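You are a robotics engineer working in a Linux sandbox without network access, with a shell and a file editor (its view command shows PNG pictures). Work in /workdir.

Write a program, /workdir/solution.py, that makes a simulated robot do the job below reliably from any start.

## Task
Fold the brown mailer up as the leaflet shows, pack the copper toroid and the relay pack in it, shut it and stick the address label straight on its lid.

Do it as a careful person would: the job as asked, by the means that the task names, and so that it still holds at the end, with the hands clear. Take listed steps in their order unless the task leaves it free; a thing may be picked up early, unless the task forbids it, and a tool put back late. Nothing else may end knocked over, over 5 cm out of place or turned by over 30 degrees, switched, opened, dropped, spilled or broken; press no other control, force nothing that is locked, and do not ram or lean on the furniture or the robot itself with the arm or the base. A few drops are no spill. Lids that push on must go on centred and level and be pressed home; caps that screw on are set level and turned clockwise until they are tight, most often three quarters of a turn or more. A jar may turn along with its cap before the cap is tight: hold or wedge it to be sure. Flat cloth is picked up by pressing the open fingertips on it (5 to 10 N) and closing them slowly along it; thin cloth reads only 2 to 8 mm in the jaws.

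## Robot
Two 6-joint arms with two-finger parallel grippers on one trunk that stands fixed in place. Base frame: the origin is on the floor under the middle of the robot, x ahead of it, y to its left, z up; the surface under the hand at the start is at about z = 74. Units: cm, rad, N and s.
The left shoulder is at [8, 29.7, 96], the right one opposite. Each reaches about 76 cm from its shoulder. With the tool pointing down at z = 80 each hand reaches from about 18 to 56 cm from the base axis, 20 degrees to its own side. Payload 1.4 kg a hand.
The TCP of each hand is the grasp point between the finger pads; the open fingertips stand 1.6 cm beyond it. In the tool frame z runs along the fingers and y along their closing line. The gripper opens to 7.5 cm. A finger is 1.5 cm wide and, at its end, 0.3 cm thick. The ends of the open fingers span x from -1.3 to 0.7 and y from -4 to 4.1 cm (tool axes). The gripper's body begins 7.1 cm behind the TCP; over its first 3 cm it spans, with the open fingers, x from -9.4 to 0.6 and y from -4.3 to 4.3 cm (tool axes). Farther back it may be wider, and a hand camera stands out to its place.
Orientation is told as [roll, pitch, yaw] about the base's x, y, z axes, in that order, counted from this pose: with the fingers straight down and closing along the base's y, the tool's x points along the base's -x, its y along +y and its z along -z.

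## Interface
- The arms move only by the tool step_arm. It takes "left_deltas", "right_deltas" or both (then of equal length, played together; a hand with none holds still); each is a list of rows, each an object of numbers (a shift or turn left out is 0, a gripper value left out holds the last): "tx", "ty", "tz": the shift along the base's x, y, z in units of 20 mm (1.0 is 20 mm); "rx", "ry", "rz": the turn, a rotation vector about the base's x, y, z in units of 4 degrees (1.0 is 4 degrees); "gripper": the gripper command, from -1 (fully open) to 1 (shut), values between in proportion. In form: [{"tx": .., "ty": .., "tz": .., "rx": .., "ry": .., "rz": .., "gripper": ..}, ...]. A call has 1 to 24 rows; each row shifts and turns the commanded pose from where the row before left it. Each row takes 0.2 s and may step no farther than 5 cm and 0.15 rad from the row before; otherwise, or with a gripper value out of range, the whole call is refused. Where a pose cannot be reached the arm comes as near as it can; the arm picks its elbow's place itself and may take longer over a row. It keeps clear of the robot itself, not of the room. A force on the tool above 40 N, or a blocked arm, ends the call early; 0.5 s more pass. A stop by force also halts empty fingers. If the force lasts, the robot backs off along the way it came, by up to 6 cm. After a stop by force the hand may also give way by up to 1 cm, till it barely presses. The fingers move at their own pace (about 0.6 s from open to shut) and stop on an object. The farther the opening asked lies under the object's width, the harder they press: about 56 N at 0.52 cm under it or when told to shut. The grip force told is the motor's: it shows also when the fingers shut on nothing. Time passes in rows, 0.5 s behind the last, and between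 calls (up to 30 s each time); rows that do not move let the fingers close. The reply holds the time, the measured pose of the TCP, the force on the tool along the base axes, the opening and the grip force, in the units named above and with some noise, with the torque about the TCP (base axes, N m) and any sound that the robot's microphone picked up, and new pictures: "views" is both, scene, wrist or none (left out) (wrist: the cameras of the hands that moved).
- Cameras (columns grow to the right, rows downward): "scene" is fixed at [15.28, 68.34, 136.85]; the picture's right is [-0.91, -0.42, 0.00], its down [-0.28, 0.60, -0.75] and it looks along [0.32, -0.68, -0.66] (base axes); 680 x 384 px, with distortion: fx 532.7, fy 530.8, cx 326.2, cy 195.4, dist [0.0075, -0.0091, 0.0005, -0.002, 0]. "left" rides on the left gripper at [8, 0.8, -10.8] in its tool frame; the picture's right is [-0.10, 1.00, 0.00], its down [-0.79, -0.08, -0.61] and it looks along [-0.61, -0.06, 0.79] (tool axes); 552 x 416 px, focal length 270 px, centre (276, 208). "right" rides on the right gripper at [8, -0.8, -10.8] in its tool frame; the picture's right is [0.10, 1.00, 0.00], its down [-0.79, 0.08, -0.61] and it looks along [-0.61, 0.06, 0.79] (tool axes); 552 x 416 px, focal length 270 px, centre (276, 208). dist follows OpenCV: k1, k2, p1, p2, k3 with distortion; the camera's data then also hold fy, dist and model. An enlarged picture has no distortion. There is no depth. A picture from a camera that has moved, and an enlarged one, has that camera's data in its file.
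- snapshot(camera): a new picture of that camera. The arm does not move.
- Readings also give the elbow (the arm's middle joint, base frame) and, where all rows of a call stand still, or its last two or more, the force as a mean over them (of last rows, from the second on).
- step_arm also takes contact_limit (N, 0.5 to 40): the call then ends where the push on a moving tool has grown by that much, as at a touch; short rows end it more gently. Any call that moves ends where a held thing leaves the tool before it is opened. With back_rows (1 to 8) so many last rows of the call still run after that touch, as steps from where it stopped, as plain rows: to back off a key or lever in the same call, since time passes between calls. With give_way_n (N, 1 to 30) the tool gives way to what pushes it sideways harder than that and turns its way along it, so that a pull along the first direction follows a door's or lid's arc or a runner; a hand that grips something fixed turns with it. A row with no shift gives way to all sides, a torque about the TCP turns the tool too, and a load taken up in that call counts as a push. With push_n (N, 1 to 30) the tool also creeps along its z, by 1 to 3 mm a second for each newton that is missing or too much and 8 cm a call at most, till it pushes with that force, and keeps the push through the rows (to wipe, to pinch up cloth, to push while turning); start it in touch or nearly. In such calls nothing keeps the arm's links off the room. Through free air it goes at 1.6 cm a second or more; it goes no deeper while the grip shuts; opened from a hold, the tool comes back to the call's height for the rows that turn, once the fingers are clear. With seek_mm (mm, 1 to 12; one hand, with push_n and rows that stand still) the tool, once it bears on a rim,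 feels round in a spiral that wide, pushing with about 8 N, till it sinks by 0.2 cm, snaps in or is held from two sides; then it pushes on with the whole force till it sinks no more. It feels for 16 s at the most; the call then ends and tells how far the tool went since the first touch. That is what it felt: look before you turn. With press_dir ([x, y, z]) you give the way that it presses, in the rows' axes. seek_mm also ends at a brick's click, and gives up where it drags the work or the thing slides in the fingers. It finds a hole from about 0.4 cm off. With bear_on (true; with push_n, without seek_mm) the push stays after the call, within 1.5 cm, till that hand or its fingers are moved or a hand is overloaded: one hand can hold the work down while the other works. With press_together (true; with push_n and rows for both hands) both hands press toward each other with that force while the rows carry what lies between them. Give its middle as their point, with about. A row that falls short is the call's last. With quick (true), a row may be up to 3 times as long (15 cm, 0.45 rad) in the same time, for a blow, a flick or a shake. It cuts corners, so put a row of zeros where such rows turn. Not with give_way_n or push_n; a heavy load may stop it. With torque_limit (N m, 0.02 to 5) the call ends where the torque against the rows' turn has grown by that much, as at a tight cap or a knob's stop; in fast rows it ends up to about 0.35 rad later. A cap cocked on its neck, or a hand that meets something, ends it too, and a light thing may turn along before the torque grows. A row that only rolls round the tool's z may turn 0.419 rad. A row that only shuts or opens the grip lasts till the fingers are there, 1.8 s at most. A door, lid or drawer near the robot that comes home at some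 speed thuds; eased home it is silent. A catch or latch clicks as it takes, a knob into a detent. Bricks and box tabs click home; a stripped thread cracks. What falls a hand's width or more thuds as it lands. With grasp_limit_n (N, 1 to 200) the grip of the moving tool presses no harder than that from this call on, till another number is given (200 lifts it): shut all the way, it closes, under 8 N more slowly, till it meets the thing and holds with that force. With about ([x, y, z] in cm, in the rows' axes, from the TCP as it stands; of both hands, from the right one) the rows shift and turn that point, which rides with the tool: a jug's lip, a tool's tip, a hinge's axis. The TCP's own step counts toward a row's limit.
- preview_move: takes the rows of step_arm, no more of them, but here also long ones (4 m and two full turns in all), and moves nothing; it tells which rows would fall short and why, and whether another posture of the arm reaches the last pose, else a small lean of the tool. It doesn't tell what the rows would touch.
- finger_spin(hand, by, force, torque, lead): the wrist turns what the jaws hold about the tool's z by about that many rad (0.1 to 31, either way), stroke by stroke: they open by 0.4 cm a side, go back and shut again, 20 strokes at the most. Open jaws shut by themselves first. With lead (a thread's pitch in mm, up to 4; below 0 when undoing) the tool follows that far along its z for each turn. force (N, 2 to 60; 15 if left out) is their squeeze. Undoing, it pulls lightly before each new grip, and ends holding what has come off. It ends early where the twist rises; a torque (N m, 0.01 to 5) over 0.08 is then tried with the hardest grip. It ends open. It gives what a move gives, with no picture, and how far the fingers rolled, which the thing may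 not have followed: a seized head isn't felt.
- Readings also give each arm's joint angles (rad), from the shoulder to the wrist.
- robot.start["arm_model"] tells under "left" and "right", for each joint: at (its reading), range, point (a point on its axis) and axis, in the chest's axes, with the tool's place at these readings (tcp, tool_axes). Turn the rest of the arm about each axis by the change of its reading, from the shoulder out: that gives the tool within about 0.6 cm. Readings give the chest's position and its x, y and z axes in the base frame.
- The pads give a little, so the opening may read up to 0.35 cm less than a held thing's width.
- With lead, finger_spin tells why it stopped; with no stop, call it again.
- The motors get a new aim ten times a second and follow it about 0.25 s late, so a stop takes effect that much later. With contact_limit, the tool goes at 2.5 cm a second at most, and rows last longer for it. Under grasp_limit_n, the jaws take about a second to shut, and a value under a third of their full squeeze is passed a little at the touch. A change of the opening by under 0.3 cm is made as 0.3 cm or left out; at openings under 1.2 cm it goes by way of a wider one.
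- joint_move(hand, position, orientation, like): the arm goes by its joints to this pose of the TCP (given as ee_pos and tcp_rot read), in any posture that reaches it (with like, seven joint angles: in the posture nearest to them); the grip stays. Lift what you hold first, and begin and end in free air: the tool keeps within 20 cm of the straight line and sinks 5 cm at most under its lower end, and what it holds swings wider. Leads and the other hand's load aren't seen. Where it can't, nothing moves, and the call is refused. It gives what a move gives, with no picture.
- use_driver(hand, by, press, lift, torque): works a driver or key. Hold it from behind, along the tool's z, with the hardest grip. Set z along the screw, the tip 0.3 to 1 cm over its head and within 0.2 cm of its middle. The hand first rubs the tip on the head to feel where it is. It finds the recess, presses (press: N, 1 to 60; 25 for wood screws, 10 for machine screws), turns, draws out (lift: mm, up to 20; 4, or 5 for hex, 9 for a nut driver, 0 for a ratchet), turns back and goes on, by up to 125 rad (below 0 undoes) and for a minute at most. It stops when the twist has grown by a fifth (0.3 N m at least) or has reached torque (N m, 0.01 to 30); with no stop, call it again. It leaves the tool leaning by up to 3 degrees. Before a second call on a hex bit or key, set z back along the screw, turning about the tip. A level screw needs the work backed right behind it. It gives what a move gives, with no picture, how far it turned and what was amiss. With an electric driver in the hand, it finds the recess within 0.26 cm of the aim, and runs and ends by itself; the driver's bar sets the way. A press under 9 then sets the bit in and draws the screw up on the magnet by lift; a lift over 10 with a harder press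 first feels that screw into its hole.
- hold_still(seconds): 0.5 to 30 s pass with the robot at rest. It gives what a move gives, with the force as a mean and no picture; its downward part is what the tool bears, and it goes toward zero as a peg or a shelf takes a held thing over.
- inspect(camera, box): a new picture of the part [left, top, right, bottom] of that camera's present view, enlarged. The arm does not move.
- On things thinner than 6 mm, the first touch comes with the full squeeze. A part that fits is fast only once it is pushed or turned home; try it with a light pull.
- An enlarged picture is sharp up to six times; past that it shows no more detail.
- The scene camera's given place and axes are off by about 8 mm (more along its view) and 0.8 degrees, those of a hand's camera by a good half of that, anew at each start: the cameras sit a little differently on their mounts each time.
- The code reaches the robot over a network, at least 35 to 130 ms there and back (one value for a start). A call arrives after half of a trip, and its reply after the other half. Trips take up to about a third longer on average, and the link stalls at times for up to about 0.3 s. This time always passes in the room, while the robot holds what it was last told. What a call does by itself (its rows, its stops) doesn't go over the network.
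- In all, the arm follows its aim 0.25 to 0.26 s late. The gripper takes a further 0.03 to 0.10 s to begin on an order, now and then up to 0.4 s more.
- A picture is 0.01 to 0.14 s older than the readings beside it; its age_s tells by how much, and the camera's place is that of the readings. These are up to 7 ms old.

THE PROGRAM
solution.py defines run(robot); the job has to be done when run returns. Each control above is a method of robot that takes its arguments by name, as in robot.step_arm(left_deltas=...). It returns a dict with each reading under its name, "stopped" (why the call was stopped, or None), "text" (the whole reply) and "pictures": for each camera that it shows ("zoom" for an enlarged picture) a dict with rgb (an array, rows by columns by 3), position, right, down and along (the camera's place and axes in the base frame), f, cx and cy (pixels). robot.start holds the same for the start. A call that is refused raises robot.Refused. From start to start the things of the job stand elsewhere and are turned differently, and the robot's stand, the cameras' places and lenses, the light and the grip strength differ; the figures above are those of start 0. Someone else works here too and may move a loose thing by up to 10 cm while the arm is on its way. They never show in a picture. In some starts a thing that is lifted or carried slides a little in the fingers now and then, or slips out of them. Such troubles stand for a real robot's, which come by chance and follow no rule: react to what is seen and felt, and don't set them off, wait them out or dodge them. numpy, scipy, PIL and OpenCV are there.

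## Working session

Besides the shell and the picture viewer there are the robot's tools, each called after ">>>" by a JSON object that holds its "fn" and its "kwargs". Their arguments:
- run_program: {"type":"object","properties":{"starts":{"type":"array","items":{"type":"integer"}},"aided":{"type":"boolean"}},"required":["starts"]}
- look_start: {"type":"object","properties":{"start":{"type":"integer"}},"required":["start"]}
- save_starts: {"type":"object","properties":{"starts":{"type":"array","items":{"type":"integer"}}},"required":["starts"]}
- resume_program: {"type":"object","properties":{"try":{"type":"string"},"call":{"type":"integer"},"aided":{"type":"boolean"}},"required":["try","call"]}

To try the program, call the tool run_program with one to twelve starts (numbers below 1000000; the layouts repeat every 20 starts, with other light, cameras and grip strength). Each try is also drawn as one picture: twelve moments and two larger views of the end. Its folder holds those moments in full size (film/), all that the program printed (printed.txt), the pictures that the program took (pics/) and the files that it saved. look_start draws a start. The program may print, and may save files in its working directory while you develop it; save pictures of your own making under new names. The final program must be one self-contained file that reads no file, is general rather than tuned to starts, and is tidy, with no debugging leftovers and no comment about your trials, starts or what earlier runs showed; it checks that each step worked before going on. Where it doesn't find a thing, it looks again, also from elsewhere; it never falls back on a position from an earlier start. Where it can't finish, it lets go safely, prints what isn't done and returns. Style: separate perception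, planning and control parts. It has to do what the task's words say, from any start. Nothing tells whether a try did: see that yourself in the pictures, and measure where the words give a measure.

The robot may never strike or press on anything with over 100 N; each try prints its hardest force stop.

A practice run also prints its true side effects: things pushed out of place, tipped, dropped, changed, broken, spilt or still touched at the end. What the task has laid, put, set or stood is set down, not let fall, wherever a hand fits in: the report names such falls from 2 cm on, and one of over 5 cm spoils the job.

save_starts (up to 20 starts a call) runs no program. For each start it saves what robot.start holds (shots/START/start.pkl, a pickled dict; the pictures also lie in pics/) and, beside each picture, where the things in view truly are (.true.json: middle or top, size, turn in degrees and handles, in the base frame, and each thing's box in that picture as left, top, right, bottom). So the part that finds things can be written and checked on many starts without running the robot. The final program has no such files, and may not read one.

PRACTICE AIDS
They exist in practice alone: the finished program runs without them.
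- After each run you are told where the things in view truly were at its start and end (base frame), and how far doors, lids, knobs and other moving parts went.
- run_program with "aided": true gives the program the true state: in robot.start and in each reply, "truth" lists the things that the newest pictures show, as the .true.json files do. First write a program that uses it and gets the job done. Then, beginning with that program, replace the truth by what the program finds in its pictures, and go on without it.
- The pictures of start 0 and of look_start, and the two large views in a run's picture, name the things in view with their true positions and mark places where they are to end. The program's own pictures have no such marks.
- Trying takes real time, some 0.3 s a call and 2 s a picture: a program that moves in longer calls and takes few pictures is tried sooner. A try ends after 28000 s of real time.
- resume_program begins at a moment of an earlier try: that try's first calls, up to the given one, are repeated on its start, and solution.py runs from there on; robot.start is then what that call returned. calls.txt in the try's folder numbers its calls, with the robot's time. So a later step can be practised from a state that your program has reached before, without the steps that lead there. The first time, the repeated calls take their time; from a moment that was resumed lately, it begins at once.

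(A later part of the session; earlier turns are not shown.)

```bash
cd /workdir && cat src/50_folding.py
```

```text
# ---------------------------------------------------------------- control: working on the card


class Bench:
    """Both hands at work on the mailer."""

    def __init__(self, rig):
        self.rig, self.belief, self.room, self.arms = rig, rig.belief, rig.room, rig.arms
        self.holding = {}

    def play(self, frame, options=None, **paths):
        self.rig.play({hand: [step.within(frame) for step in path] for hand, path in paths.items()}, **options or {})

    def nudged(self, shift, turn):
        """Notes that the mailer may have slid by so many cm and degrees."""
        self.belief.loosen("box", [shift, shift, 0, 0, 0, rad(turn)])

    def look(self, *hands):
        for hand in hands:
            self.belief.hand_moved(hand)
        return fit_mailer(self.belief, [self.rig.picture(hand) for hand in hands], (20, 12, 8, 5, 3, 3))

    def choose(self, ways, name):
        frame = self.belief.box
        card = standing_card(frame, [self.belief.angles], family(name))
        plan = next((way for way in ways if way.fits(self.room, frame, card)), None)
        if plan is None:
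            raise Trouble(f"no room to fold the {name}")
        return plan

    def drag(self, goal):
        """Slides the blank to a new place."""
        start, card = self.belief.box, standing_card(np.eye(4), [self.belief.angles])
        plan = next((way for way in drags(start, goal, self.belief.angles) if way.fits(self.room, card)), None)
        if plan is None:
            raise Trouble("no room to slide the mailer")
        at = lambda hand, share: plan.tool(hand, plan.holds[hand], share)
        self.rig.travel(dict.fromkeys(HANDS, 0), **{hand: raised(plan.holds[hand], 1.5) for hand in HANDS})
        ways = {hand: at(hand, 1)[:3, 3] - at(hand, 0)[:3, 3] for hand in HANDS}
        count = math.ceil(max(np.linalg.norm(way) for way in ways.values()) / 0.9)
        pulls = {hand: 3 * way / max(np.linalg.norm(way), 1) - Z * plan.PRESS for hand, way in ways.items()}
        self.rig.play({hand: touch_down(plan.holds[hand], plan.PRESS) + [
            Step(at(hand, (i + 1) / count), force=pulls[hand]) for i in range(count)] for hand in HANDS})
        lags = lambda: {hand: (apply(at(hand, 1), [0, 0, TIP]) - self.tip(hand, np.eye(4))) * [1, 1, 0] for hand in HANDS}
        pulls = {hand: pulls[hand] + 2 * lag for hand, lag in lags().items()}
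        self.rig.play({hand: [Step(at(hand, 1), force=pulls[hand])] * 2 for hand in HANDS})
        lag = np.mean(list(lags().values()), 0)
        self.let_go(*HANDS)
        self.belief.mean[self.belief.part["box"][[0, 1, 5]]] = [*(goal[:2, 3] - lag[:2]), math.atan2(goal[1, 0], goal[0, 0])]
        self.nudged(0.6, 3)
        self.look(*HANDS)

    def carry(self, goal):
        """Slides the mailer to a new place by its front wall."""
        start, angles = self.belief.box, self.belief.angles
        ways = [Carry(hand, grip, start, goal) for hand in HANDS for grip in front_grips(hand, angles)]
        plan = next((way for way in ways if way.fits(self.room, angles)), None)
        if plan is None:
            raise Trouble("no room to slide the mailer")
        hand, grip = plan.hand, plan.grip
        self.take_hold(hand, grip, **{OTHER[hand]: rest_pose(OTHER[hand])})
        start = self.holding[hand][0]
        count = math.ceil(max(np.array(gap(start, goal)) / [1.2, 0.05]))
        self.rig.play({hand: [Step(blend(start, goal, (i + 1) / count) @ grip.tool) for i in range(count)]})
        self.rig.settle(hand, within=0.2, tries=2)
        self.belief.mean[self.belief.part["box"][[0, 1, 5]]] = [*goal[:2, 3], math.atan2(goal[1, 0], goal[0, 0])]
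        self.holding[hand] = (goal, grip)
        self.release(hand)
        self.nudged(0.5, 3)
        self.look(hand)

    def tip(self, hand, frame, own=(0, 0, TIP)):
        """Where a point of the tool is, in the mailer's frame."""
        return apply(inv(frame) @ self.arms[hand].tool, own)

    def stand_on(self, plan, frame, start, at):
        """Touches down gently; returns the press to ask for so that the force read comes to the plan's."""
        gentle = plan.PRESS - 7
        self.play(frame, **{plan.hand: touch_down(start, gentle, at)})
        return float(np.clip(plan.PRESS + gentle - self.rig.reply[plan.hand + "_wrist_force"][2], gentle, plan.PRESS + 2))

    def catch_edge(self, plan, frame):
        """Levels the two fingertips by trial until shutting them catches a flat edge; returns the tool's pose."""
        hand, tilt = plan.hand, rad(-0.7)
        self.rig.go(speed=1, **{hand: frame @ raised(plan.start(0, tilt), 0.7)})
        self.rig.settle(hand, within=0.06)
        press = self.stand_on(plan, frame, plan.start(0, tilt), plan.middle)
        opened = self.tip(hand, frame)
        for _ in range(8):
            step = lambda width: Step(plan.start(0, tilt), width, -Z * press, plan.middle)
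            self.play(frame, dict(grasp_limit_n=13), **{hand: [step(6.0)] * 5})
            drift = (self.tip(hand, frame) - opened) @ plan.edge.out
            print('   tilt %.1f w %.2f f %.1f drift %.2f' % (deg(tilt), self.arms[hand].opening, self.rig.reply[hand + '_finger_force'], drift), self.rig.reply[hand + '_wrist_force'],
                  self.tip(hand, frame, plan.catching)[2].round(2), self.tip(hand, frame, plan.standing)[2].round(2))
            if self.arms[hand].opening > 6.55:
                break
            tilt += rad(0.6 if drift > 0 else -0.9)
            self.play(frame, **{hand: [step(OPEN)] * 2})
        return plan.start(0, tilt), press

    def pinch(self, plan):
        """Raises a panel's edge with one hand."""
        hand, name, other = plan.hand, plan.edge.name, OTHER[plan.hand]
        self.rig.travel({hand: OPEN}, **{hand: self.belief.box @ raised(plan.start(0), 3.5), other: rest_pose(other)})
        self.look(hand)
        frame, angle = self.belief.box, max(slope(self.belief.angles, name), 0)
        rolls = np.linspace(0, plan.roll, math.ceil(plan.roll / rad(2.5)) + 1)
        if angle < rad(4):
            start, press = self.catch_edge(plan, frame)
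            path = plan.rolling(start, rolls[1:], press + 2)
        else:
            start = plan.start(angle, rad(0.7))
            self.rig.go(speed=1, **{hand: frame @ raised(start, 0.7)})
            press = self.stand_on(plan, frame, start, plan.standing)
            path = plan.rolling(start, [0, 0, 0], press) + plan.rolling(start, rolls, press + 2)
        self.play(frame, dict(grasp_limit_n=13), **{hand: path})
        self.note("rolled", plan, frame)
        self.open_pinch(hand, frame, path[-1])
        self.belief.expect(name, deg(self.belief.angles[name]) + 8, 8)
        self.look(hand)

    def fold_over(self, plan, end, dwell=0):
        """Pushes a raised panel over to an angle, so that its crease takes a set."""
        hand, holder, edge, frame = plan.hand, OTHER[plan.hand], plan.edge, self.belief.box
        start = self.belief.angles[edge.name]
        depth = min(plan.DEPTH, edge.length * math.sin(start) - 0.4)
        self.rig.travel(dict.fromkeys(HANDS, 0), **{hand: frame @ plan.tool(start, -1.5, 1.0), holder: frame @ plan.hold.approach})
        path = [Step(plan.tool(start, depth * k, beyond)) for k, beyond in ((0, 0.9), (1, 0.9), (1, 0.7), (1, 0.4), (1, 0.1))]
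        path += [Step(plan.tool(start, depth), force=-edge.out * push) for push in (1.5, 3)]
        self.play(frame, **{hand: path, holder: plan.hold.taking()})
        self.holding[holder] = (frame, plan.hold)
        angles = np.r_[np.arange(deg(start) + 5, 55, 5), np.arange(max(60, deg(start) + 5), end, 9), end]
        extra = 0.0
        for part in np.split(angles, np.searchsorted(angles, [65, 100, 130])):
            path = [Step(plan.tool(rad(a), depth), force=edge.direction(rad(a + 90)) * edge.moment / (edge.length - depth)
                         - edge.out * (np.interp(a, [30, 70], [3, 0]) + extra * math.sin(rad(a))) - Z * np.interp(a, [140, 175], [0, 5]))
                    for a in part]
            if path:
                self.play(frame, **{hand: path})
                lag = self.tip(hand, frame, plan.corner) - apply(path[-1].target, plan.corner)
                extra += 1.5 * (lag @ edge.out) * (part[-1] > 80)
                print('   at', part[-1], 'lag', lag @ edge.out, lag[2], {AB(AL(n)): v for n, v in peek(self.rig, edge.hinge, 12).items() if abs(v) > 1.5})
        if dwell:
            self.rig.robot.hold_still(seconds=dwell)
        self.note("folded", plan, frame)
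        path = [Step(plan.tool(rad(a), depth)) for a in np.arange(end - 14, 75, -14)]
        self.play(frame, **{hand: path + [Step(pose(edge.out * 0.5 * k + Z * 0.9 * k) @ path[-1].target) for k in (1, 2, 3)]})
        self.nudged(0.2, 1)
        self.belief.expect(edge.name, 0.56 * end, 7)

    def take_hold(self, holder, hold, widths=None, **goals):
        """Brings the holding hand to its hold, unless it is there already; the other hand goes to its goal."""
        widths = dict(widths or {})
        there = holder in self.holding and gap(self.holding[holder][1].tool, hold.tool)[0] < 0.1
        self.release(*goals, *[] if there else [holder])
        if not there:
            widths[holder], goals[holder] = hold.width, self.belief.box @ hold.approach
        if goals:
            self.rig.travel(widths, **goals)
        if not there:
            self.rig.settle(holder, within=0.15, tries=2)
            self.look(holder)
            self.play(self.belief.box, **{holder: hold.taking()})
            self.holding[holder] = (self.belief.box, hold)
            self.nudged(0.2, 1.5)
            if hold.touched == ("front",):
                self.belief.expect("front", 89, 2)
        if OTHER[holder] in goals:
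            self.rig.settle(OTHER[holder], within=0.25, tries=2)
            self.look(OTHER[holder])

    def release(self, *hands):
        """Takes these hands off the mailer, if they hold it."""
        held = {hand: self.holding.pop(hand) for hand in hands if hand in self.holding}
        for part in (lambda hold: hold.loosening(), lambda hold: hold.leaving()):
            paths = {hand: [step.within(frame) for step in part(hold)] for hand, (frame, hold) in held.items() if part(hold)}
            if paths:
                self.rig.play(paths)

    def reach_in(self, plan):
        first = plan.stages[0]
        self.play(self.belief.box, **{plan.hand: [Step(plan.drawn_back(first, share)) for share in (0.75, 0.5, 0.3, 0.15, 0, 0)]})

    def push(self, plan, dwell=0):
        first = plan.stages[0]
        self.take_hold(OTHER[plan.hand], plan.hold, {plan.hand: first.width}, **{plan.hand: self.belief.box @ plan.drawn_back(first)})
        self.reach_in(plan)
        self.sweep(plan)
        self.come_back(plan, dwell)

    def swing(self, plan, dwell):
        """Creases a panel by gripping it and turning it about its hinge."""
        hand, (first, gripped) = plan.hand, plan.stages[:2]
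        self.take_hold(OTHER[hand], plan.hold, {hand: first.width}, **{hand: self.belief.box @ plan.drawn_back(first)})
        self.reach_in(plan)
        self.play(self.belief.box, **{hand: [plan.step(gripped)] * 4})
        print("openings", [arm.opening for arm in self.arms.values()])
        if self.arms[hand].opening < 0.1:
            raise Trouble(f"the fingers missed the {plan.panel}")
        self.note("gripped", plan, None)
        self.sweep(plan, 1, feedback=False)
        self.come_back(plan, dwell)
        self.release(OTHER[hand])
        self.nudged(0.5, 2)

    def roll(self, side):
        """Raises a side wall, rolls its strip over the ears and presses the tab home."""
        plan, holder, s = self.choose(roll_pushes(side, self.belief.angles), side + " outer"), OTHER[side], SIDES[side]
        axes = plan.stages[0].axes
        under = lambda out, height=0.0: placed(axes, vec(s * (19.2 + out), -2.6, 0.9 + height), tip_corner(axes, -Z))
        self.take_hold(holder, plan.hold, {side: 0}, **{side: self.belief.box @ under(3.5, 2)})
        frame, grip = self.belief.box, self.holding[holder][1]
        own = lambda steps: [step.within(inv(frame) @ self.holding[holder][0]) for step in steps]
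        self.play(frame, **{holder: own(grip.lifting((3, 7, 11, 15, 19, 19))),
                            side: [Step(under(3.5, height)) for height in (1.5, 1, 0.6, 0.3, 0.1, 0)]})
        self.rig.settle(*HANDS, within=0.15, tries=2)
        self.play(frame, **{side: [Step(under(out)) for out in (2.6, 1.7, 0.8, 0)]})
        self.note("under", plan, frame)
        self.play(frame, **{holder: own(grip.lifting((15, 11, 7, 3, 0)) + [Step(grip.tool, force=grip.force)]),
                            side: [plan.step(stage) for stage in plan.between(*plan.stages[:2], 0.7)]})
        self.sweep(plan, 1, feedback=False)
        self.seat_tab(side, frame, plan.stages[-1].axes)
        self.release(holder)
        self.nudged(0.4, 1.5)
        for name in (" outer", " top", " inner", " front ear", " back ear"):
            self.belief.expect(side + name, 89.5, 1)
        self.belief.expect("front", 88, 3)

    def seat_tab(self, side, frame, axes):
        """Squeezes a rolled wall and strokes it downward until its tab clicks."""
        astride, clicks = lambda z: placed(axes, vec(SIDES[side] * 8.4, 0, z), (0, 0, TIP)), self.rig.clicks
        self.play(frame, **{side: [Step(astride(1.6), 1.7)] * 2 + [Step(astride(1.9), 0)] * 4})
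        for squeeze in (6, 7.5, 5):
            self.play(frame, dict(grasp_limit_n=squeeze), **{side: [Step(astride(1.9), 0)] * 6})
            print("light", self.arms[side].opening, self.rig.reply[side + "_finger_force"], self.tip(side, frame))
            self.play(frame, **{side: [Step(astride(z), 0, -Z * squeeze * k) for z, k in ((1.6, 0.3), (1.3, 0.6), (1, 0.9), (0.7, 1.2), (0.7, 1.2))]})
            print("stroked", self.arms[side].opening, self.rig.reply[side + "_finger_force"], self.tip(side, frame), self.rig.clicks - clicks, self.rig.reply[side + "_wrist_force"])
            self.play(frame, dict(grasp_limit_n=200), **{side: [Step(astride(1.2), 0)] + [Step(astride(1.2), 1.6)] * 3})
            if self.rig.clicks > clicks:
                break
            self.play(frame, **{side: [Step(astride(1.9), 1.6)] * 2 + [Step(astride(1.9), 0)] * 4})
        self.play(frame, **{side: [Step(astride(1.4) @ pose(-Z * back), 3) for back in (0, 1, 3, 5, 7)]})
        if self.rig.clicks == clicks:
            raise Trouble(f"the {side} wall's tab did not click")

    def get_under_lid(self, pinch, push):
        """One hand lifts the flat back wall a little by its ear, and the other slips a finger under the tuck."""
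        self.rig.travel({pinch.hand: OPEN, push.hand: 0}, **{pinch.hand: self.belief.box @ raised(pinch.start(0), 3.5),
                                                             push.hand: self.belief.box @ push.drawn_back(push.stages[0])})
        self.look(*HANDS)
        frame = self.belief.box
        start, press = self.catch_edge(pinch, frame)
        path = pinch.rolling(start, rad([0, 2, 4, 6, 8]), press + 2)
        self.play(frame, dict(grasp_limit_n=13), **{pinch.hand: path})
        self.reach_in(push)
        held = self.arms[pinch.hand].opening > 6.3
        self.note("under", push, frame)
        self.open_pinch(pinch.hand, frame, path[-1])
        return held

    def open_pinch(self, hand, frame, last):
        self.play(frame, dict(grasp_limit_n=200), **{hand: [Step(last.target, OPEN, last.force * k, last.at) for k in (1, 1, 0.5, 0)]
                                                     + [Step(raised(last.target, z)) for z in (0.5, 1.5, 3)]})
        self.nudged(0.4, 2)

    def act(self, plan, stages, more=np.zeros(3), then=()):
        """Takes the working hand through these stages of a push, and the holding hand along if it has to tilt the mailer."""
        paths = {plan.hand: [step.within(self.belief.box) for step in [plan.step(stage, more) for stage in stages] + list(then)]}
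        if "tilt" in stages[0].angles:
            frame, grip = self.holding[OTHER[plan.hand]]
            paths[OTHER[plan.hand]] = [step.within(frame) for step in grip.lifting([stage.angles["tilt"] for stage in stages])]
        self.rig.play(paths)

    def sweep(self, plan, first=0, feedback=True):
        """Carries out a push from one of its stages on; the holding hand stays down."""
        hand, frame = plan.hand, self.belief.box
        more = np.zeros(3)
        for a, b in zip(plan.stages[first:], plan.stages[first + 1:]):
            stages = plan.between(a, b)
            for _ in range(1 + plan.CORRECTIONS):
                self.act(plan, stages, more)
                lag = apply(plan.step(b).target, plan.tip(b)) - self.tip(hand, frame, plan.tip(b))
                more, stages = more + plan.GAIN * feedback * lag, [b]
                more *= min(1.0, 5 / (np.linalg.norm(more) + 1e-9))
                if (abs(lag @ plan.normal(b)) < 0.45 and np.linalg.norm(lag) < 0.8) or not feedback:
                    break
            print('   at', [round(a) for a in b.angles.values()], 'lag', lag, 'more', more, {AB(AL(n)): round(v) for n, v in peek(self.rig, (0, 3, 6), 16).items() if AL(n) in list(b.angles) + ['back', 'lid']})

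    def come_back(self, plan, dwell):
        """Lets the crease take its set, and follows the panel back."""
        hand, frame = plan.hand, self.belief.box
        if dwell:
            self.rig.robot.hold_still(seconds=dwell)
        self.note("pushed", plan, frame)
        stages = plan.stages[-1:] + plan.returns
        self.act(plan, [stage for a, b in zip(stages, stages[1:]) for stage in plan.between(a, b, 2.0)])
        self.play(frame, **{hand: [Step(plan.drawn_back(stages[-1], share)) for share in (0, 0.2, 0.5, 1)]})
        self.nudged(0.2, 1)
        for name, angle in stages[-1].angles.items():
            if name in HINGES and abs(rad(angle) - self.belief.angles[name]) > rad(3):
                self.belief.expect(name, angle, 8)

    def let_go(self, *hands, height=3):
        goals = {hand: self.arms[hand].goal for hand in hands}
        self.rig.play({hand: [Step(goal, force=-Z * press) for press in (5, 0)] + [Step(raised(goal, z)) for z in (0.5, 1.5, height)]
                       for hand, goal in goals.items()})

    def crease(self, name, end, dwell=0):
        for _ in range(5):
            if self.belief.angles[name] > rad(16):
                break
            self.pinch(self.choose(pinches(name), name))
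        else:
            raise Trouble(f"the {name} did not come up")
        plan = self.choose(folds(name), name)
        self.fold_over(plan, end, dwell)
        self.release(OTHER[plan.hand])
        self.look(*HANDS)

    def note(self, *_):
        pass
```

```bash
cd /workdir && cat src/00_head.py src/10_mailer.py
```

```text
"""Folds a roll-end mailer, packs it, shuts it and labels it. Units: cm, rad, N, s."""
import math
import re

import cv2
import numpy as np
from scipy.optimize import least_squares
from scipy.spatial import cKDTree
from scipy.spatial.transform import Rotation

# ---------------------------------------------------------------- geometry

X, Y, Z = np.eye(3)
TOOL_DOWN = np.diag([-1.0, 1.0, -1.0])
TABLE_Z = 74.0
TIP = 1.6  # the fingertips stand this far beyond the TCP
HANDS = ("left", "right")
OTHER = {"left": "right", "right": "left"}
rad, deg = np.radians, np.degrees


class Trouble(Exception):
    """A step did not work out."""


def vec(*values):
    return np.array(values, float)


def unit(v):
    v = np.asarray(v, float)
    return v / np.linalg.norm(v)


def rot(rotvec):
    """Rotation matrix of a rotation vector."""
    return cv2.Rodrigues(np.asarray(rotvec, float))[0]


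def rotvec(matrix):
    return Rotation.from_matrix(matrix).as_rotvec()


def pose(position=(0, 0, 0), rotation=np.eye(3)):
    """Homogeneous transform."""
    t = np.eye(4)
    t[:3, :3] = rotation
    t[:3, 3] = position
    return t


def inv(t):
    return pose(-t[:3, :3].T @ t[:3, 3], t[:3, :3].T)


def apply(t, points):
    return np.asarray(points, float) @ t[:3, :3].T + t[:3, 3]


def turn_about(point, turn):
    """Transform that turns by a rotation vector about a point."""
    r = rot(turn)
    return pose(point - r @ point, r)


def blend(a, b, share):
    """The pose that lies a share of the way from a to b."""
    turn = rotvec(b[:3, :3] @ a[:3, :3].T)
    return pose(a[:3, 3] + share * (b[:3, 3] - a[:3, 3]), rot(share * turn) @ a[:3, :3])


def gap(a, b):
    """Distance and angle between two poses."""
    return np.linalg.norm(a[:3, 3] - b[:3, 3]), np.linalg.norm(rotvec(a[:3, :3] @ b[:3, :3].T))


def wrap(angle):
    return (angle + math.pi) % (2 * math.pi) - math.pi


def inside_polygon(polygon, points):
    a, b = polygon[:, :2], np.roll(polygon[:, :2], -1, 0)
    x, y = points[:, :1], points[:, 1:2]
    crossing = (b[:, 0] - a[:, 0]) * (y - a[:, 1]) / (b[:, 1] - a[:, 1] + 1e-12) + a[:, 0]
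    return np.sum(((a[:, 1] > y) != (b[:, 1] > y)) & (x < crossing), 1) % 2 == 1


def aimed(up, camera):
    """Tool axes with the wrist toward `up` from the fingertips and the camera's side toward `camera`."""
    along = -unit(up)
    side = unit(camera - along * (camera @ along))
    return np.c_[side, np.cross(along, side), along]


def placed(axes, point, own):
    """The tool pose with these axes that puts a point of the tool frame on a given point."""
    return pose(point - axes @ np.asarray(own, float), axes)


def heading(angle):
    return vec(math.cos(angle), math.sin(angle), 0)


def read_pose(reply, hand):
    angles = Rotation.from_euler("xyz", reply[hand + "_tcp_rot"])
    return pose(reply[hand + "_ee_pos"], angles.as_matrix() @ TOOL_DOWN)


class Kinematics:
    """Forward and inverse kinematics of one arm, in the base frame."""

    JOINTS = [0, 1, 3, 4, 5, 6]
    STIFFNESS = vec(80, 80, 80, 10, 10, 10) * 100  # N cm / rad
    FLEX = 0.14  # share of a joint's give that its reading does not show
    LONGEST_LEAD = 9.5  # with its command farther off, an arm counts as blocked

    def __init__(self, start, hand):
        model = start["arm_model"][hand]
        chest = pose(start["chest position"], np.array(start["chest axes"]).T)
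        pick = lambda key: np.array(model[key], float)[self.JOINTS]
        self.hand = hand
        self.rest = pick("at")
        self.limits = pick("range")
        self.points = apply(chest, pick("point"))
        self.axes = np.array([unit(chest[:3, :3] @ a) for a in pick("axis")])
        tool = Rotation.from_matrix(np.array(model["tool_axes"]).T).as_matrix()
        self.tool = chest @ pose(model["tcp"], tool)

    def angles(self, reply):
        return np.array(reply[self.hand + "_joint angles"])[self.JOINTS]

    def chain(self, q):
        """Tool pose, and a point and the axis of each joint."""
        t, points, axes = np.eye(4), [], []
        for point, axis, turn in zip(self.points, self.axes, q - self.rest):
            points.append(apply(t, point))
            axes.append(t[:3, :3] @ axis)
            t = t @ turn_about(point, axis * turn)
        return t @ self.tool, np.array(points), np.array(axes)

    def jacobian(self, q):
        tool, points, axes = self.chain(q)
        return tool, np.vstack([np.cross(axes, tool[:3, 3] - points).T, axes.T])

    def solve(self, target, seed, steps=30):
        """Joint angles nearest to the target within the limits, and the miss in cm."""
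        q = np.array(seed, float)
        weight = vec(1, 1, 1, 15, 15, 15)
        for _ in range(steps):
            tool, jac = self.jacobian(q)
            miss = weight * np.r_[target[:3, 3] - tool[:3, 3], rotvec(target[:3, :3] @ tool[:3, :3].T)]
            if np.linalg.norm(miss) < 0.01:
                break
            jac = jac * weight[:, None]
            step = np.linalg.solve(jac.T @ jac + 0.5 * np.eye(6), jac.T @ miss)
            step *= min(1.0, 0.5 / np.abs(step).max())
            q = np.clip(q + step, *self.limits.T)
        return q, np.linalg.norm(miss)

    def lead(self, q, force, at=(0, 0, TIP)):
        """How far the soft joints' commands must lie beyond q for the fingertips to push with a force."""
        tool, points, axes = self.chain(q)
        levers = np.cross(axes, apply(tool, at) - points)
        lead = levers @ force / self.STIFFNESS * (1 + self.FLEX)
        return lead * min(1.0, self.LONGEST_LEAD / (np.linalg.norm(lead @ levers) + 1e-9))
# ---------------------------------------------------------------- the mailer's shape
# Its frame: origin under the middle of the base, x to the right, y to the back, z up.

CARD = 0.15
HALF_LENGTH, HALF_WIDTH, HEIGHT = 8.83, 4.55, 5.62
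SIDES = {"left": -1, "right": 1}


def _mirrored(half):
    return half + [(-u, v) for u, v in reversed(half)]


def _panels():
    """name: (parent, point on the hinge, hinge axis, outline when flat)."""
    notch = [(1.1 * math.cos(a), -10.2 + 1.1 * math.sin(a)) for a in rad([0, 25, 50, 77])]
    tuck = [(5.07 + 2.2 * math.cos(a), 21.82 + 2.2 * math.sin(a)) for a in rad([0, 22.5, 45, 67.5, 90])]
    panels = {
        "base": (None, (0, 0), X, _mirrored([(8.83, -4.55), (8.83, 4.55)])),
        "front": ("base", (0, -4.55), -X, _mirrored(notch[::-1] + [(8.6, -10.2), (8.6, -4.55)])),
        "back": ("base", (0, 4.55), X, _mirrored([(8.6, 4.55), (8.6, 10.17)])),
        "lid": ("back", (0, 10.17), X, _mirrored([(7.8, 10.17), (7.8, 18.98)])),
        "tuck": ("lid", (0, 18.88), X, _mirrored([(7.27, 18.88)] + tuck)),
    }
    ear = [(8.5, 4.9), (12.25, 4.9), (12.66, 5.3), (12.66, 8.39), (10.2, 9.85), (8.5, 9.97)]
    wing = [(7.7, 10.45), (8.6, 10.6), (9.6, 11.08), (10.64, 11.92), (11.6, 13.0), (12.44, 14.2), (12.44, 16.62),
            (7.7, 18.42)]
    for side, s in SIDES.items():
        def add(name, parent, outline, hinge):
            points = [(s * u, v) for u, v in outline]
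            panels[side + " " + name] = (parent, (s * hinge, 0), -s * Y, points[::s])
        add("outer", "base", [(8.83, -4.72), (14.52, -4.72), (14.52, 4.72), (8.83, 4.72)], 8.83)
        add("top", side + " outer", [(14.44, -4.3), (15.11, -4.3), (15.11, 4.3), (14.44, 4.3)], 14.44)
        add("inner", side + " top", [(15.11, -4.28), (20.58, -4.02), (20.58, 4.02), (15.11, 4.28)], 15.11)
        add("back ear", "back", ear, 8.5)
        add("front ear", "front", [(u, -v) for u, v in reversed(ear)], 8.5)
        add("wing", "lid", wing, 7.7)
    return {name: (parent, vec(*hinge, CARD / 2), axis, np.array([(u, v, CARD / 2) for u, v in outline]))
            for name, (parent, hinge, axis, outline) in panels.items()}


PANELS = _panels()
PANEL_NAMES = list(PANELS)
HINGES = PANEL_NAMES[1:]


def tilted(angle):
    """The mailer's pose when it is tilted about its back edge."""
    return turn_about(HALF_WIDTH * Y, -angle * X)


def panel_poses(angles):
    """For each panel, the transform from the flat blank to its place at these hinge angles and this tilt."""
    poses = {"base": tilted(angles.get("tilt", 0.0))}
    for name in HINGES:
        parent, point, axis, _ = PANELS[name]
        angle = angles.get(name, 0.0)
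        poses[name] = poses[parent] @ turn_about(point, axis * angle) if angle else poses[parent]
    return poses


def family(name):
    """A panel and all that hang on it."""
    return [name] + [member for child in HINGES if PANELS[child][0] == name for member in family(child)]


def _scatter(outline, spacing=0.8):
    edge = [a + (b - a) * share for a, b in zip(outline, np.roll(outline, -1, 0))
            for share in np.arange(0, 1, spacing / np.linalg.norm(b - a))]
    low, high = outline.min(0), outline.max(0)
    grid = np.array([(u, v, low[2]) for u in np.arange(low[0], high[0], spacing) for v in np.arange(low[1], high[1], spacing)])
    return np.vstack([edge, grid[inside_polygon(outline, grid)]])


PANEL_POINTS = {name: _scatter(panel[3]) for name, panel in PANELS.items()}


def mailer_points(angles, names=PANEL_NAMES):
    """Points all over the named panels at these hinge angles."""
    poses = panel_poses(angles)
    return np.vstack([apply(poses[name], PANEL_POINTS[name]) for name in names])


def lies_flat(spot, angles):
    """Whether this spot of the blank still lies on the table."""
    poses, point = panel_poses(angles), vec(*spot, CARD / 2)[None]
    return any(inside_polygon(PANELS[name][3], point)[0] and apply(poses[name], point)[0, 2] < 0.6 for name in PANELS)


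def slope(angles, name):
    """How far a panel has turned from the table."""
    return 0.0 if name == "base" else angles[name] + slope(angles, PANELS[name][0])
```

```bash
cd /workdir && cat src/40_control.py src/30_reach.py
```

```text
# ---------------------------------------------------------------- control

JOINT_SLACK = rad([0.06, 0.07, 0.08, 0.15, 0.15, 0.4])
JOINT_FRICTION = rad([0.42, 0.45, 0.5, 0.88, 1.0, 0.9])  # how far each joint trails its command without a load
LOAD_FRICTION = vec(0.15, 0.16, 0.165, 0.06, 0.1, 0.1)  # the share of its load that adds to that
SAG = 0.04  # the share of the arm's weight that the motors leave uncarried
JOINT_DELAY = vec(0, 0, 0, 0.9, 0.9, 0.8)  # rows by which the wrist follows later than the arm


class Arm:
    """One arm: turns true tool poses into commands, with its errors and friction allowed for."""

    def __init__(self, start, hand, belief):
        self.hand, self.belief = hand, belief
        self.kinematics = Kinematics(start, hand)
        self.drive, self.trim, self.lead = np.zeros((3, 6))
        self.width = OPEN
        self.read(start)
        self.command = self.reading
        self.aim = self.q
        self.nominal_mount = self.mount = inv(self.reading) @ Picture(start["pictures"][hand], hand).read

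    def read(self, reply):
        self.reading = read_pose(reply, self.hand)
        self.q = self.kinematics.solve(self.reading, self.kinematics.angles(reply))[0]
        self.opening = reply[self.hand + "_grip_width"]

    def forget_command(self):
        self.command, self.aim = self.reading, self.q

    def basis(self, q):
        return error_basis(self.kinematics, q, self.drive)

    def true_pose(self, q):
        return twisted(self.kinematics.chain(q)[0], self.belief.arm_error(self.hand, self.basis(q)))

    @property
    def tool(self):
        return self.true_pose(self.q)

    @property
    def goal(self):
        return self.true_pose(self.aim)

    @property
    def miss(self):
        """How far the fingertips are from their aim."""
        tips = [[0, s * self.width / 2, TIP] for s in (-1, 1)]
        read, aimed = (apply(self.kinematics.chain(q)[0], tips) for q in (self.q, self.aim))
        return np.linalg.norm(read - aimed, axis=1).max()

    def joints_for(self, target, seed):
        """Joint readings at which the tool is truly at the target, and the miss in cm."""
        q = seed
        for _ in range(2):
            error = self.belief.arm_error(self.hand, self.basis(q))
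            q, miss = self.kinematics.solve(twisted(target, -error), q)
        return q, miss

    def correct(self):
        """Sets the leads so that the next row takes out what is left of the last move's error."""
        error = self.aim - self.q
        off = np.abs(error) > JOINT_SLACK
        onward = off & (error * self.drive > 0)
        self.trim = np.where(onward, np.clip(self.trim + 0.9 * error, -rad(1.5), rad(1.5)),
                             np.where(off, 0, self.trim))
        self.drive = np.where(off, np.sign(error), self.drive)

    def rows(self, path):
        """The commands for a list of steps, and one more in which the wrist comes to rest."""
        angles = [self.aim]
        for step in path:
            q, miss = self.joints_for(step.target, angles[-1])
            if miss > 0.3:
                raise Trouble(f"out of the {self.hand} arm's reach")
            angles.append(q)
        moves = np.diff(angles + angles[-1:] * 2, axis=0)
        ahead = JOINT_DELAY * (moves[:-1] + moves[1:]) / 2
        ahead[0] += JOINT_DELAY * moves[0] / 2
        rows = []
        for step, q, extra in zip(path + path[-1:], angles[1:] + angles[-1:], ahead):
            self.width = self.width if step.width is None else step.width
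            rows.append(self.row(q, step.force, step.at, extra))
        return rows

    def row(self, q, force=None, at=None, ahead=0.0):
        """The next command on the way to these joint angles, while pushing with a force."""
        lead = np.zeros(6) if force is None else self.kinematics.lead(q, force, at)
        drive = np.clip(self.drive + (q - self.aim + 0.2 * (lead - self.lead)) / rad(0.05), -1, 1)
        self.trim = np.where(drive * self.drive > 0, self.trim, 0) * np.exp(-np.abs(q - self.aim) / rad(15))
        self.drive, self.aim, self.lead = drive, q, lead
        weight = -100 * gravity_torques(*self.kinematics.chain(q)) / self.kinematics.STIFFNESS
        friction = JOINT_FRICTION + LOAD_FRICTION * np.abs(weight + lead)
        q = q + 0.92 * drive * friction + SAG * weight + self.trim + lead + ahead
        target = self.kinematics.chain(np.clip(q, *(self.kinematics.limits + [0.004, -0.004]).T))[0]
        distance, angle = gap(self.command, target)
        target = blend(self.command, target, min(1.0, 4.9 / max(distance, 1e-9), 0.148 / max(angle, 1e-9)))
        shift = (target[:3, 3] - self.command[:3, 3]) / 2
        turn = deg(rotvec(target[:3, :3] @ self.command[:3, :3].T)) / 4
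        self.command = target
        row = dict(zip(("tx", "ty", "tz", "rx", "ry", "rz"), map(float, np.r_[shift, turn])))
        row["gripper"] = float(np.clip(1 - 2 * self.width / OPEN, -1, 1))
        return row


class Rig:
    """The robot: both arms and the cameras."""

    def __init__(self, robot):
        self.robot, self.belief = robot, Belief()
        self.arms = {hand: Arm(robot.start, hand, self.belief) for hand in HANDS}
        self.room = Room({hand: arm.kinematics for hand, arm in self.arms.items()}, self.belief)
        self.reply, self.clicks = robot.start, 0

    def send(self, rows, **options):
        """One call; returns the number of rows that were played."""
        self.reply = self.robot.step_arm(**{hand + "_deltas": r for hand, r in rows.items()}, **options)
        for arm in self.arms.values():
            arm.read(self.reply)
        self.clicks += "click" in str(self.reply.get("heard"))
        if "out of reach" in self.reply["text"]:
            raise Trouble("a move fell short")
        stop = self.reply["stopped"]
        if not stop:
            return len(next(iter(rows.values())))
        print("stopped:", stop)
        for hand in rows:
            self.arms[hand].forget_command()
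        if "left the tool" not in stop:
            raise Trouble("a hand was stopped")
        row = re.search(r"row (\d+)", stop)
        return int(row[1]) if row else 1

    def play(self, paths, **options):
        """Plays lists of steps, one for each hand, together."""
        first, count = 0, max(map(len, paths.values()))
        while first < count:
            part = range(first, min(first + 23, count))
            played = self.send({hand: self.arms[hand].rows([path[min(i, len(path) - 1)] for i in part])
                                for hand, path in paths.items()}, **options)
            first += min(played, len(part)) if not self.reply["stopped"] else max(1, min(played, len(part)) - 1)

    def line(self, start, end, speed=2.5, **step):
        distance, angle = gap(start, end)
        count = max(1, math.ceil(max(distance / speed, angle / min(0.1, speed * 0.06))))
        return [Step(blend(start, end, (i + 1) / count), **step) for i in range(count)]

    def go(self, speed=2.5, width=None, force=None, rest=0, **targets):
        """Straight moves of one or both hands."""
        self.play({hand: self.line(self.arms[hand].goal, target, speed, width=width, force=force)
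                   + [Step(target, width, force)] * rest for hand, target in targets.items()})

    def follow(self, route, widths):
        """Moves through a list of joint angles for each hand, at the greatest allowed pace."""
        paths = {hand: [] for hand in HANDS}
        for start, end in zip(route, route[1:]):
            for stage in sweep(self.room, start, end, 3.5, 0.11):
                for hand in HANDS:
                    paths[hand].append(Step(stage[hand], widths.get(hand)))
        moved = [hand for hand in HANDS if hand in widths or any(np.any(way[hand] != route[0][hand]) for way in route)]
        self.play({hand: paths[hand] for hand in moved})

    def travel(self, widths=None, **targets):
        """Takes one or both hands through free air to these poses."""
        card = apply(self.belief.box, mailer_points(self.belief.angles))
        jaws = {hand: (widths or {}).get(hand, arm.width) for hand, arm in self.arms.items()}
        route = plan_route(self.room, {hand: arm.goal for hand, arm in self.arms.items()}, targets, jaws, card)
        self.follow(route, widths or {})

    def settle(self, *hands, within=0.08, tries=4):
        """In free air: corrects the hands until their fingertips are where they were sent."""
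        for _ in range(tries):
            arms = [self.arms[hand] for hand in hands if self.arms[hand].miss > within]
            if not arms:
                break
            for arm in arms:
                arm.correct()
            self.send({arm.hand: [arm.row(arm.aim) for _ in range(2)] for arm in arms})

    def wrap_picture(self, data, source):
        picture = Picture(data, source)
        if source != "scene":
            arm = self.arms[source]
            picture.tool, picture.basis, picture.mount = arm.reading, arm.basis(arm.q), arm.mount
        self.belief.place_camera(picture)
        return picture

    def picture(self, source, box=None):
        if box is None:
            return self.wrap_picture(self.robot.snapshot(camera=source)["pictures"][source], source)
        reply = self.robot.inspect(camera=source, box=[int(v) for v in box])
        return self.wrap_picture(reply["pictures"]["zoom"], source)
# ---------------------------------------------------------------- planning: what the arms can reach

WRIST = vec(-4.4, 0, -16.62)  # where the last two joints' axes meet, in the tool frame


def _between(a, b, count):
    return [np.asarray(a) + (np.asarray(b) - np.asarray(a)) * share for share in np.linspace(0, 1, count)]


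def finger_section(back):
    """A finger's extent along the tool's x, and its thickness, so far behind its tip."""
    return -0.55 - 0.87 * back, 0.6, np.interp(back, [0, 2.6, 7], [0.28, 0.65, 2.1])


def _finger_balls():
    balls = []
    for back in (0.3, 1.1, 2.1, 3.3, 4.7, 6.2, 7.7):
        low, high, thickness = finger_section(back)
        radius = max(thickness / 2, 0.3)
        balls += [(x, thickness / 2, TIP - back, radius)
                  for x in np.linspace(low + radius, high - radius, 2 + int((high - low) / 2.2))]
    balls.append((-8.6, 1.1, -6.3, 1.15))
    return np.vstack([np.array(balls) * [1, side, 1, 1] for side in (-1, 1)])


# Balls that cover a hand with shut fingers (x, y, z in the tool frame, and radius); the fingers' come first.
FINGER_BALLS = len(_finger_balls())
HAND_BALLS = np.vstack(
    [_finger_balls()] + [(x, y, -8.2, 1.0) for x in (-8.6, -5.9, -3.2, -0.4) for y in (-3.5, -1.2, 1.2, 3.5)]
    + [(-4.4, 0, -12.5, 3.3), (*WRIST, 4.0)] + _between((1.5, 0, -11.7, 0.9), (8.7, 0, -11.7, 1.7), 4))
JAW_SIDES = np.sign(HAND_BALLS[:, 1]) * (np.arange(len(HAND_BALLS)) < FINGER_BALLS)


class Postures:
    """Closed-form joint angles of one arm for an array of tool poses, and balls that cover the arm."""

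    UPPER, FORE, FORE_SKEW, LINK = 26.4, 25.22, rad(13.76), 7.39

    def __init__(self, kinematics, tools, widths=0.0):
        side = -SIDES[kinematics.hand]
        column, shoulder_z = kinematics.points[0], kinematics.points[1, 2]
        axes, origin = tools[..., :3, :3], tools[..., :3, 3]
        wrist = origin + axes @ WRIST
        away = (wrist - column) * [1, 1, 0]
        distance = np.linalg.norm(away, axis=-1)
        out = away / distance[..., None]
        across = np.cross(Z, out)
        dot = lambda a, b: np.sum(a * b, -1)
        in_plane = lambda angle: out * np.sin(angle)[..., None] + Z * np.cos(angle)[..., None]
        along = axes[..., 2]
        dip = (np.arctan2(dot(along, out), along[..., 2]) + rad(80)) % rad(360) - rad(80)
        link, knuckle = in_plane(dip), in_plane(dip + rad(90))
        r, z = distance - self.LINK * np.sin(dip) - 2.0, wrist[..., 2] - self.LINK * np.cos(dip) - shoulder_z
        bend = np.arccos(np.clip((r ** 2 + z ** 2 - self.UPPER ** 2 - self.FORE ** 2) / (2 * self.UPPER * self.FORE), -1, 1))
        lift = np.arctan2(r, z) - np.arctan2(self.FORE * np.sin(bend), self.UPPER + self.FORE * np.cos(bend))
        elbow = bend + self.FORE_SKEW
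        spin = np.arctan2(-side * dot(axes[..., 0], np.cross(along, knuckle)), dot(axes[..., 0], knuckle))
        self.q = np.stack([-side * np.arctan2(out[..., 1], out[..., 0]), lift, elbow, dip - lift - elbow,
                           np.arccos(np.clip(-side * dot(along, across), -1, 1)), spin], -1)
        low, high = kinematics.limits.T
        self.margin = np.minimum(np.minimum(self.q - low, high - self.q).min(-1), bend - rad(33))

        fourth, fore = wrist - self.LINK * link, in_plane(lift + bend)
        arm = (_between(fourth - 24 * fore, fourth - 5 * fore, 6) + [fourth - 1.1 * across, fourth + 1.1 * across]
               + _between(fourth + 2 * link - 5.2 * knuckle, wrist - 6.2 * knuckle, 3))
        own = HAND_BALLS[:, :3] + (np.asarray(widths)[..., None] / 2 * JAW_SIDES)[..., None] * Y
        hand = origin[..., None, :] + own @ np.swapaxes(axes, -1, -2)
        self.centres = np.concatenate([hand, np.stack(arm, -2)], -2)
        self.radii = np.r_[HAND_BALLS[:, 3], [3.0] * 6, [4.3] * 2, [3.7] * 3]


def clearance(a, b, radii):
    """Least distance between two sets of balls; leading axes broadcast."""
    apart = np.linalg.norm(a[..., :, None, :] - b[..., None, :, :], axis=-1)
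    return (apart - radii[:, None] - radii[None, :]).min((-1, -2))


TIP_CORNERS = np.array([(x, y, TIP) for x in (-0.55, 0.6) for y in (-0.28, 0.28)])
ARM_GAP = 1.5


def tip_corner(axes, direction):
    """The corner of the shut fingertips that lies farthest along a direction."""
    return TIP_CORNERS[np.argmax(TIP_CORNERS @ axes.T @ direction)]


class Block:
    """An obstacle: a box with a pose and half sizes."""

    def __init__(self, place, half):
        self.place, self.half = place, np.asarray(half, float)

    def distance(self, points):
        beyond = np.abs(apply(inv(self.place), points)) - self.half
        return np.linalg.norm(np.maximum(beyond, 0), axis=-1) + np.minimum(beyond.max(-1), 0)


class Room:
    """What the arms have to keep clear of."""

    BEAM = Block(pose((0, 0, 81)), (16.6, 43, 5.3))

    def __init__(self, kinematics, belief):
        self.kinematics, self.belief, self.things = kinematics, belief, {}

    def postures(self, hand, tools, widths=0.0):
        return Postures(self.kinematics[hand], np.asarray(tools), widths)

    def commanded(self, hand, steps):
        """The postures that the motors are sent to for these steps: off by the arm's errors, and farther in a push."""
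        arm, tools = self.kinematics[hand], []
        for step, q in zip(steps, self.postures(hand, [step.target for step in steps]).q):
            tool = step.target if step.force is None else arm.chain(q + arm.lead(q, step.force, step.at))[0]
            tools.append(twisted(tool, -self.belief.arm_error(hand, error_basis(arm, q, 0))))
        return self.postures(hand, tools, [step.width or 0 for step in steps])

    def body_leeway(self, hand, postures):
        """For each posture, how far (cm) it stays from the robot's body and from the joints' limits."""
        centres, radii, own = postures.centres, postures.radii, slice(len(HAND_BALLS))
        column = np.linalg.norm((centres[..., own, :] - self.kinematics[hand].points[0])[..., :2], axis=-1)
        return np.minimum.reduce([(self.BEAM.distance(centres) - radii).min(-1), (column - radii[own] - 8).min(-1),
                                  deg(postures.margin) / 5])

    def leeway(self, hand, postures, card=None):
        """The same, with the table, the things on it and these points of card counted in."""
        centres, radii, body = postures.centres, postures.radii, slice(FINGER_BALLS, None)
        gaps = [self.body_leeway(hand, postures), (centres[..., body, 2] - radii[body] - TABLE_Z).min(-1)]
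        gaps += [(block.distance(centres) - radii).min(-1) for block in self.things.values()]
        if card is not None and len(card):
            gaps.append((cKDTree(card).query(centres, distance_upper_bound=9)[0] - radii).min(-1))
        return np.minimum.reduce(gaps)

    def allows(self, hand, stroke, card):
        """Whether a hand can go through these steps."""
        postures = self.postures(hand, [step.target for step in stroke], [step.width or 0 for step in stroke])
        return self.leeway(hand, postures, card).min() > 0.4 and self.body_leeway(hand, self.commanded(hand, stroke)).min() > 0.4
```

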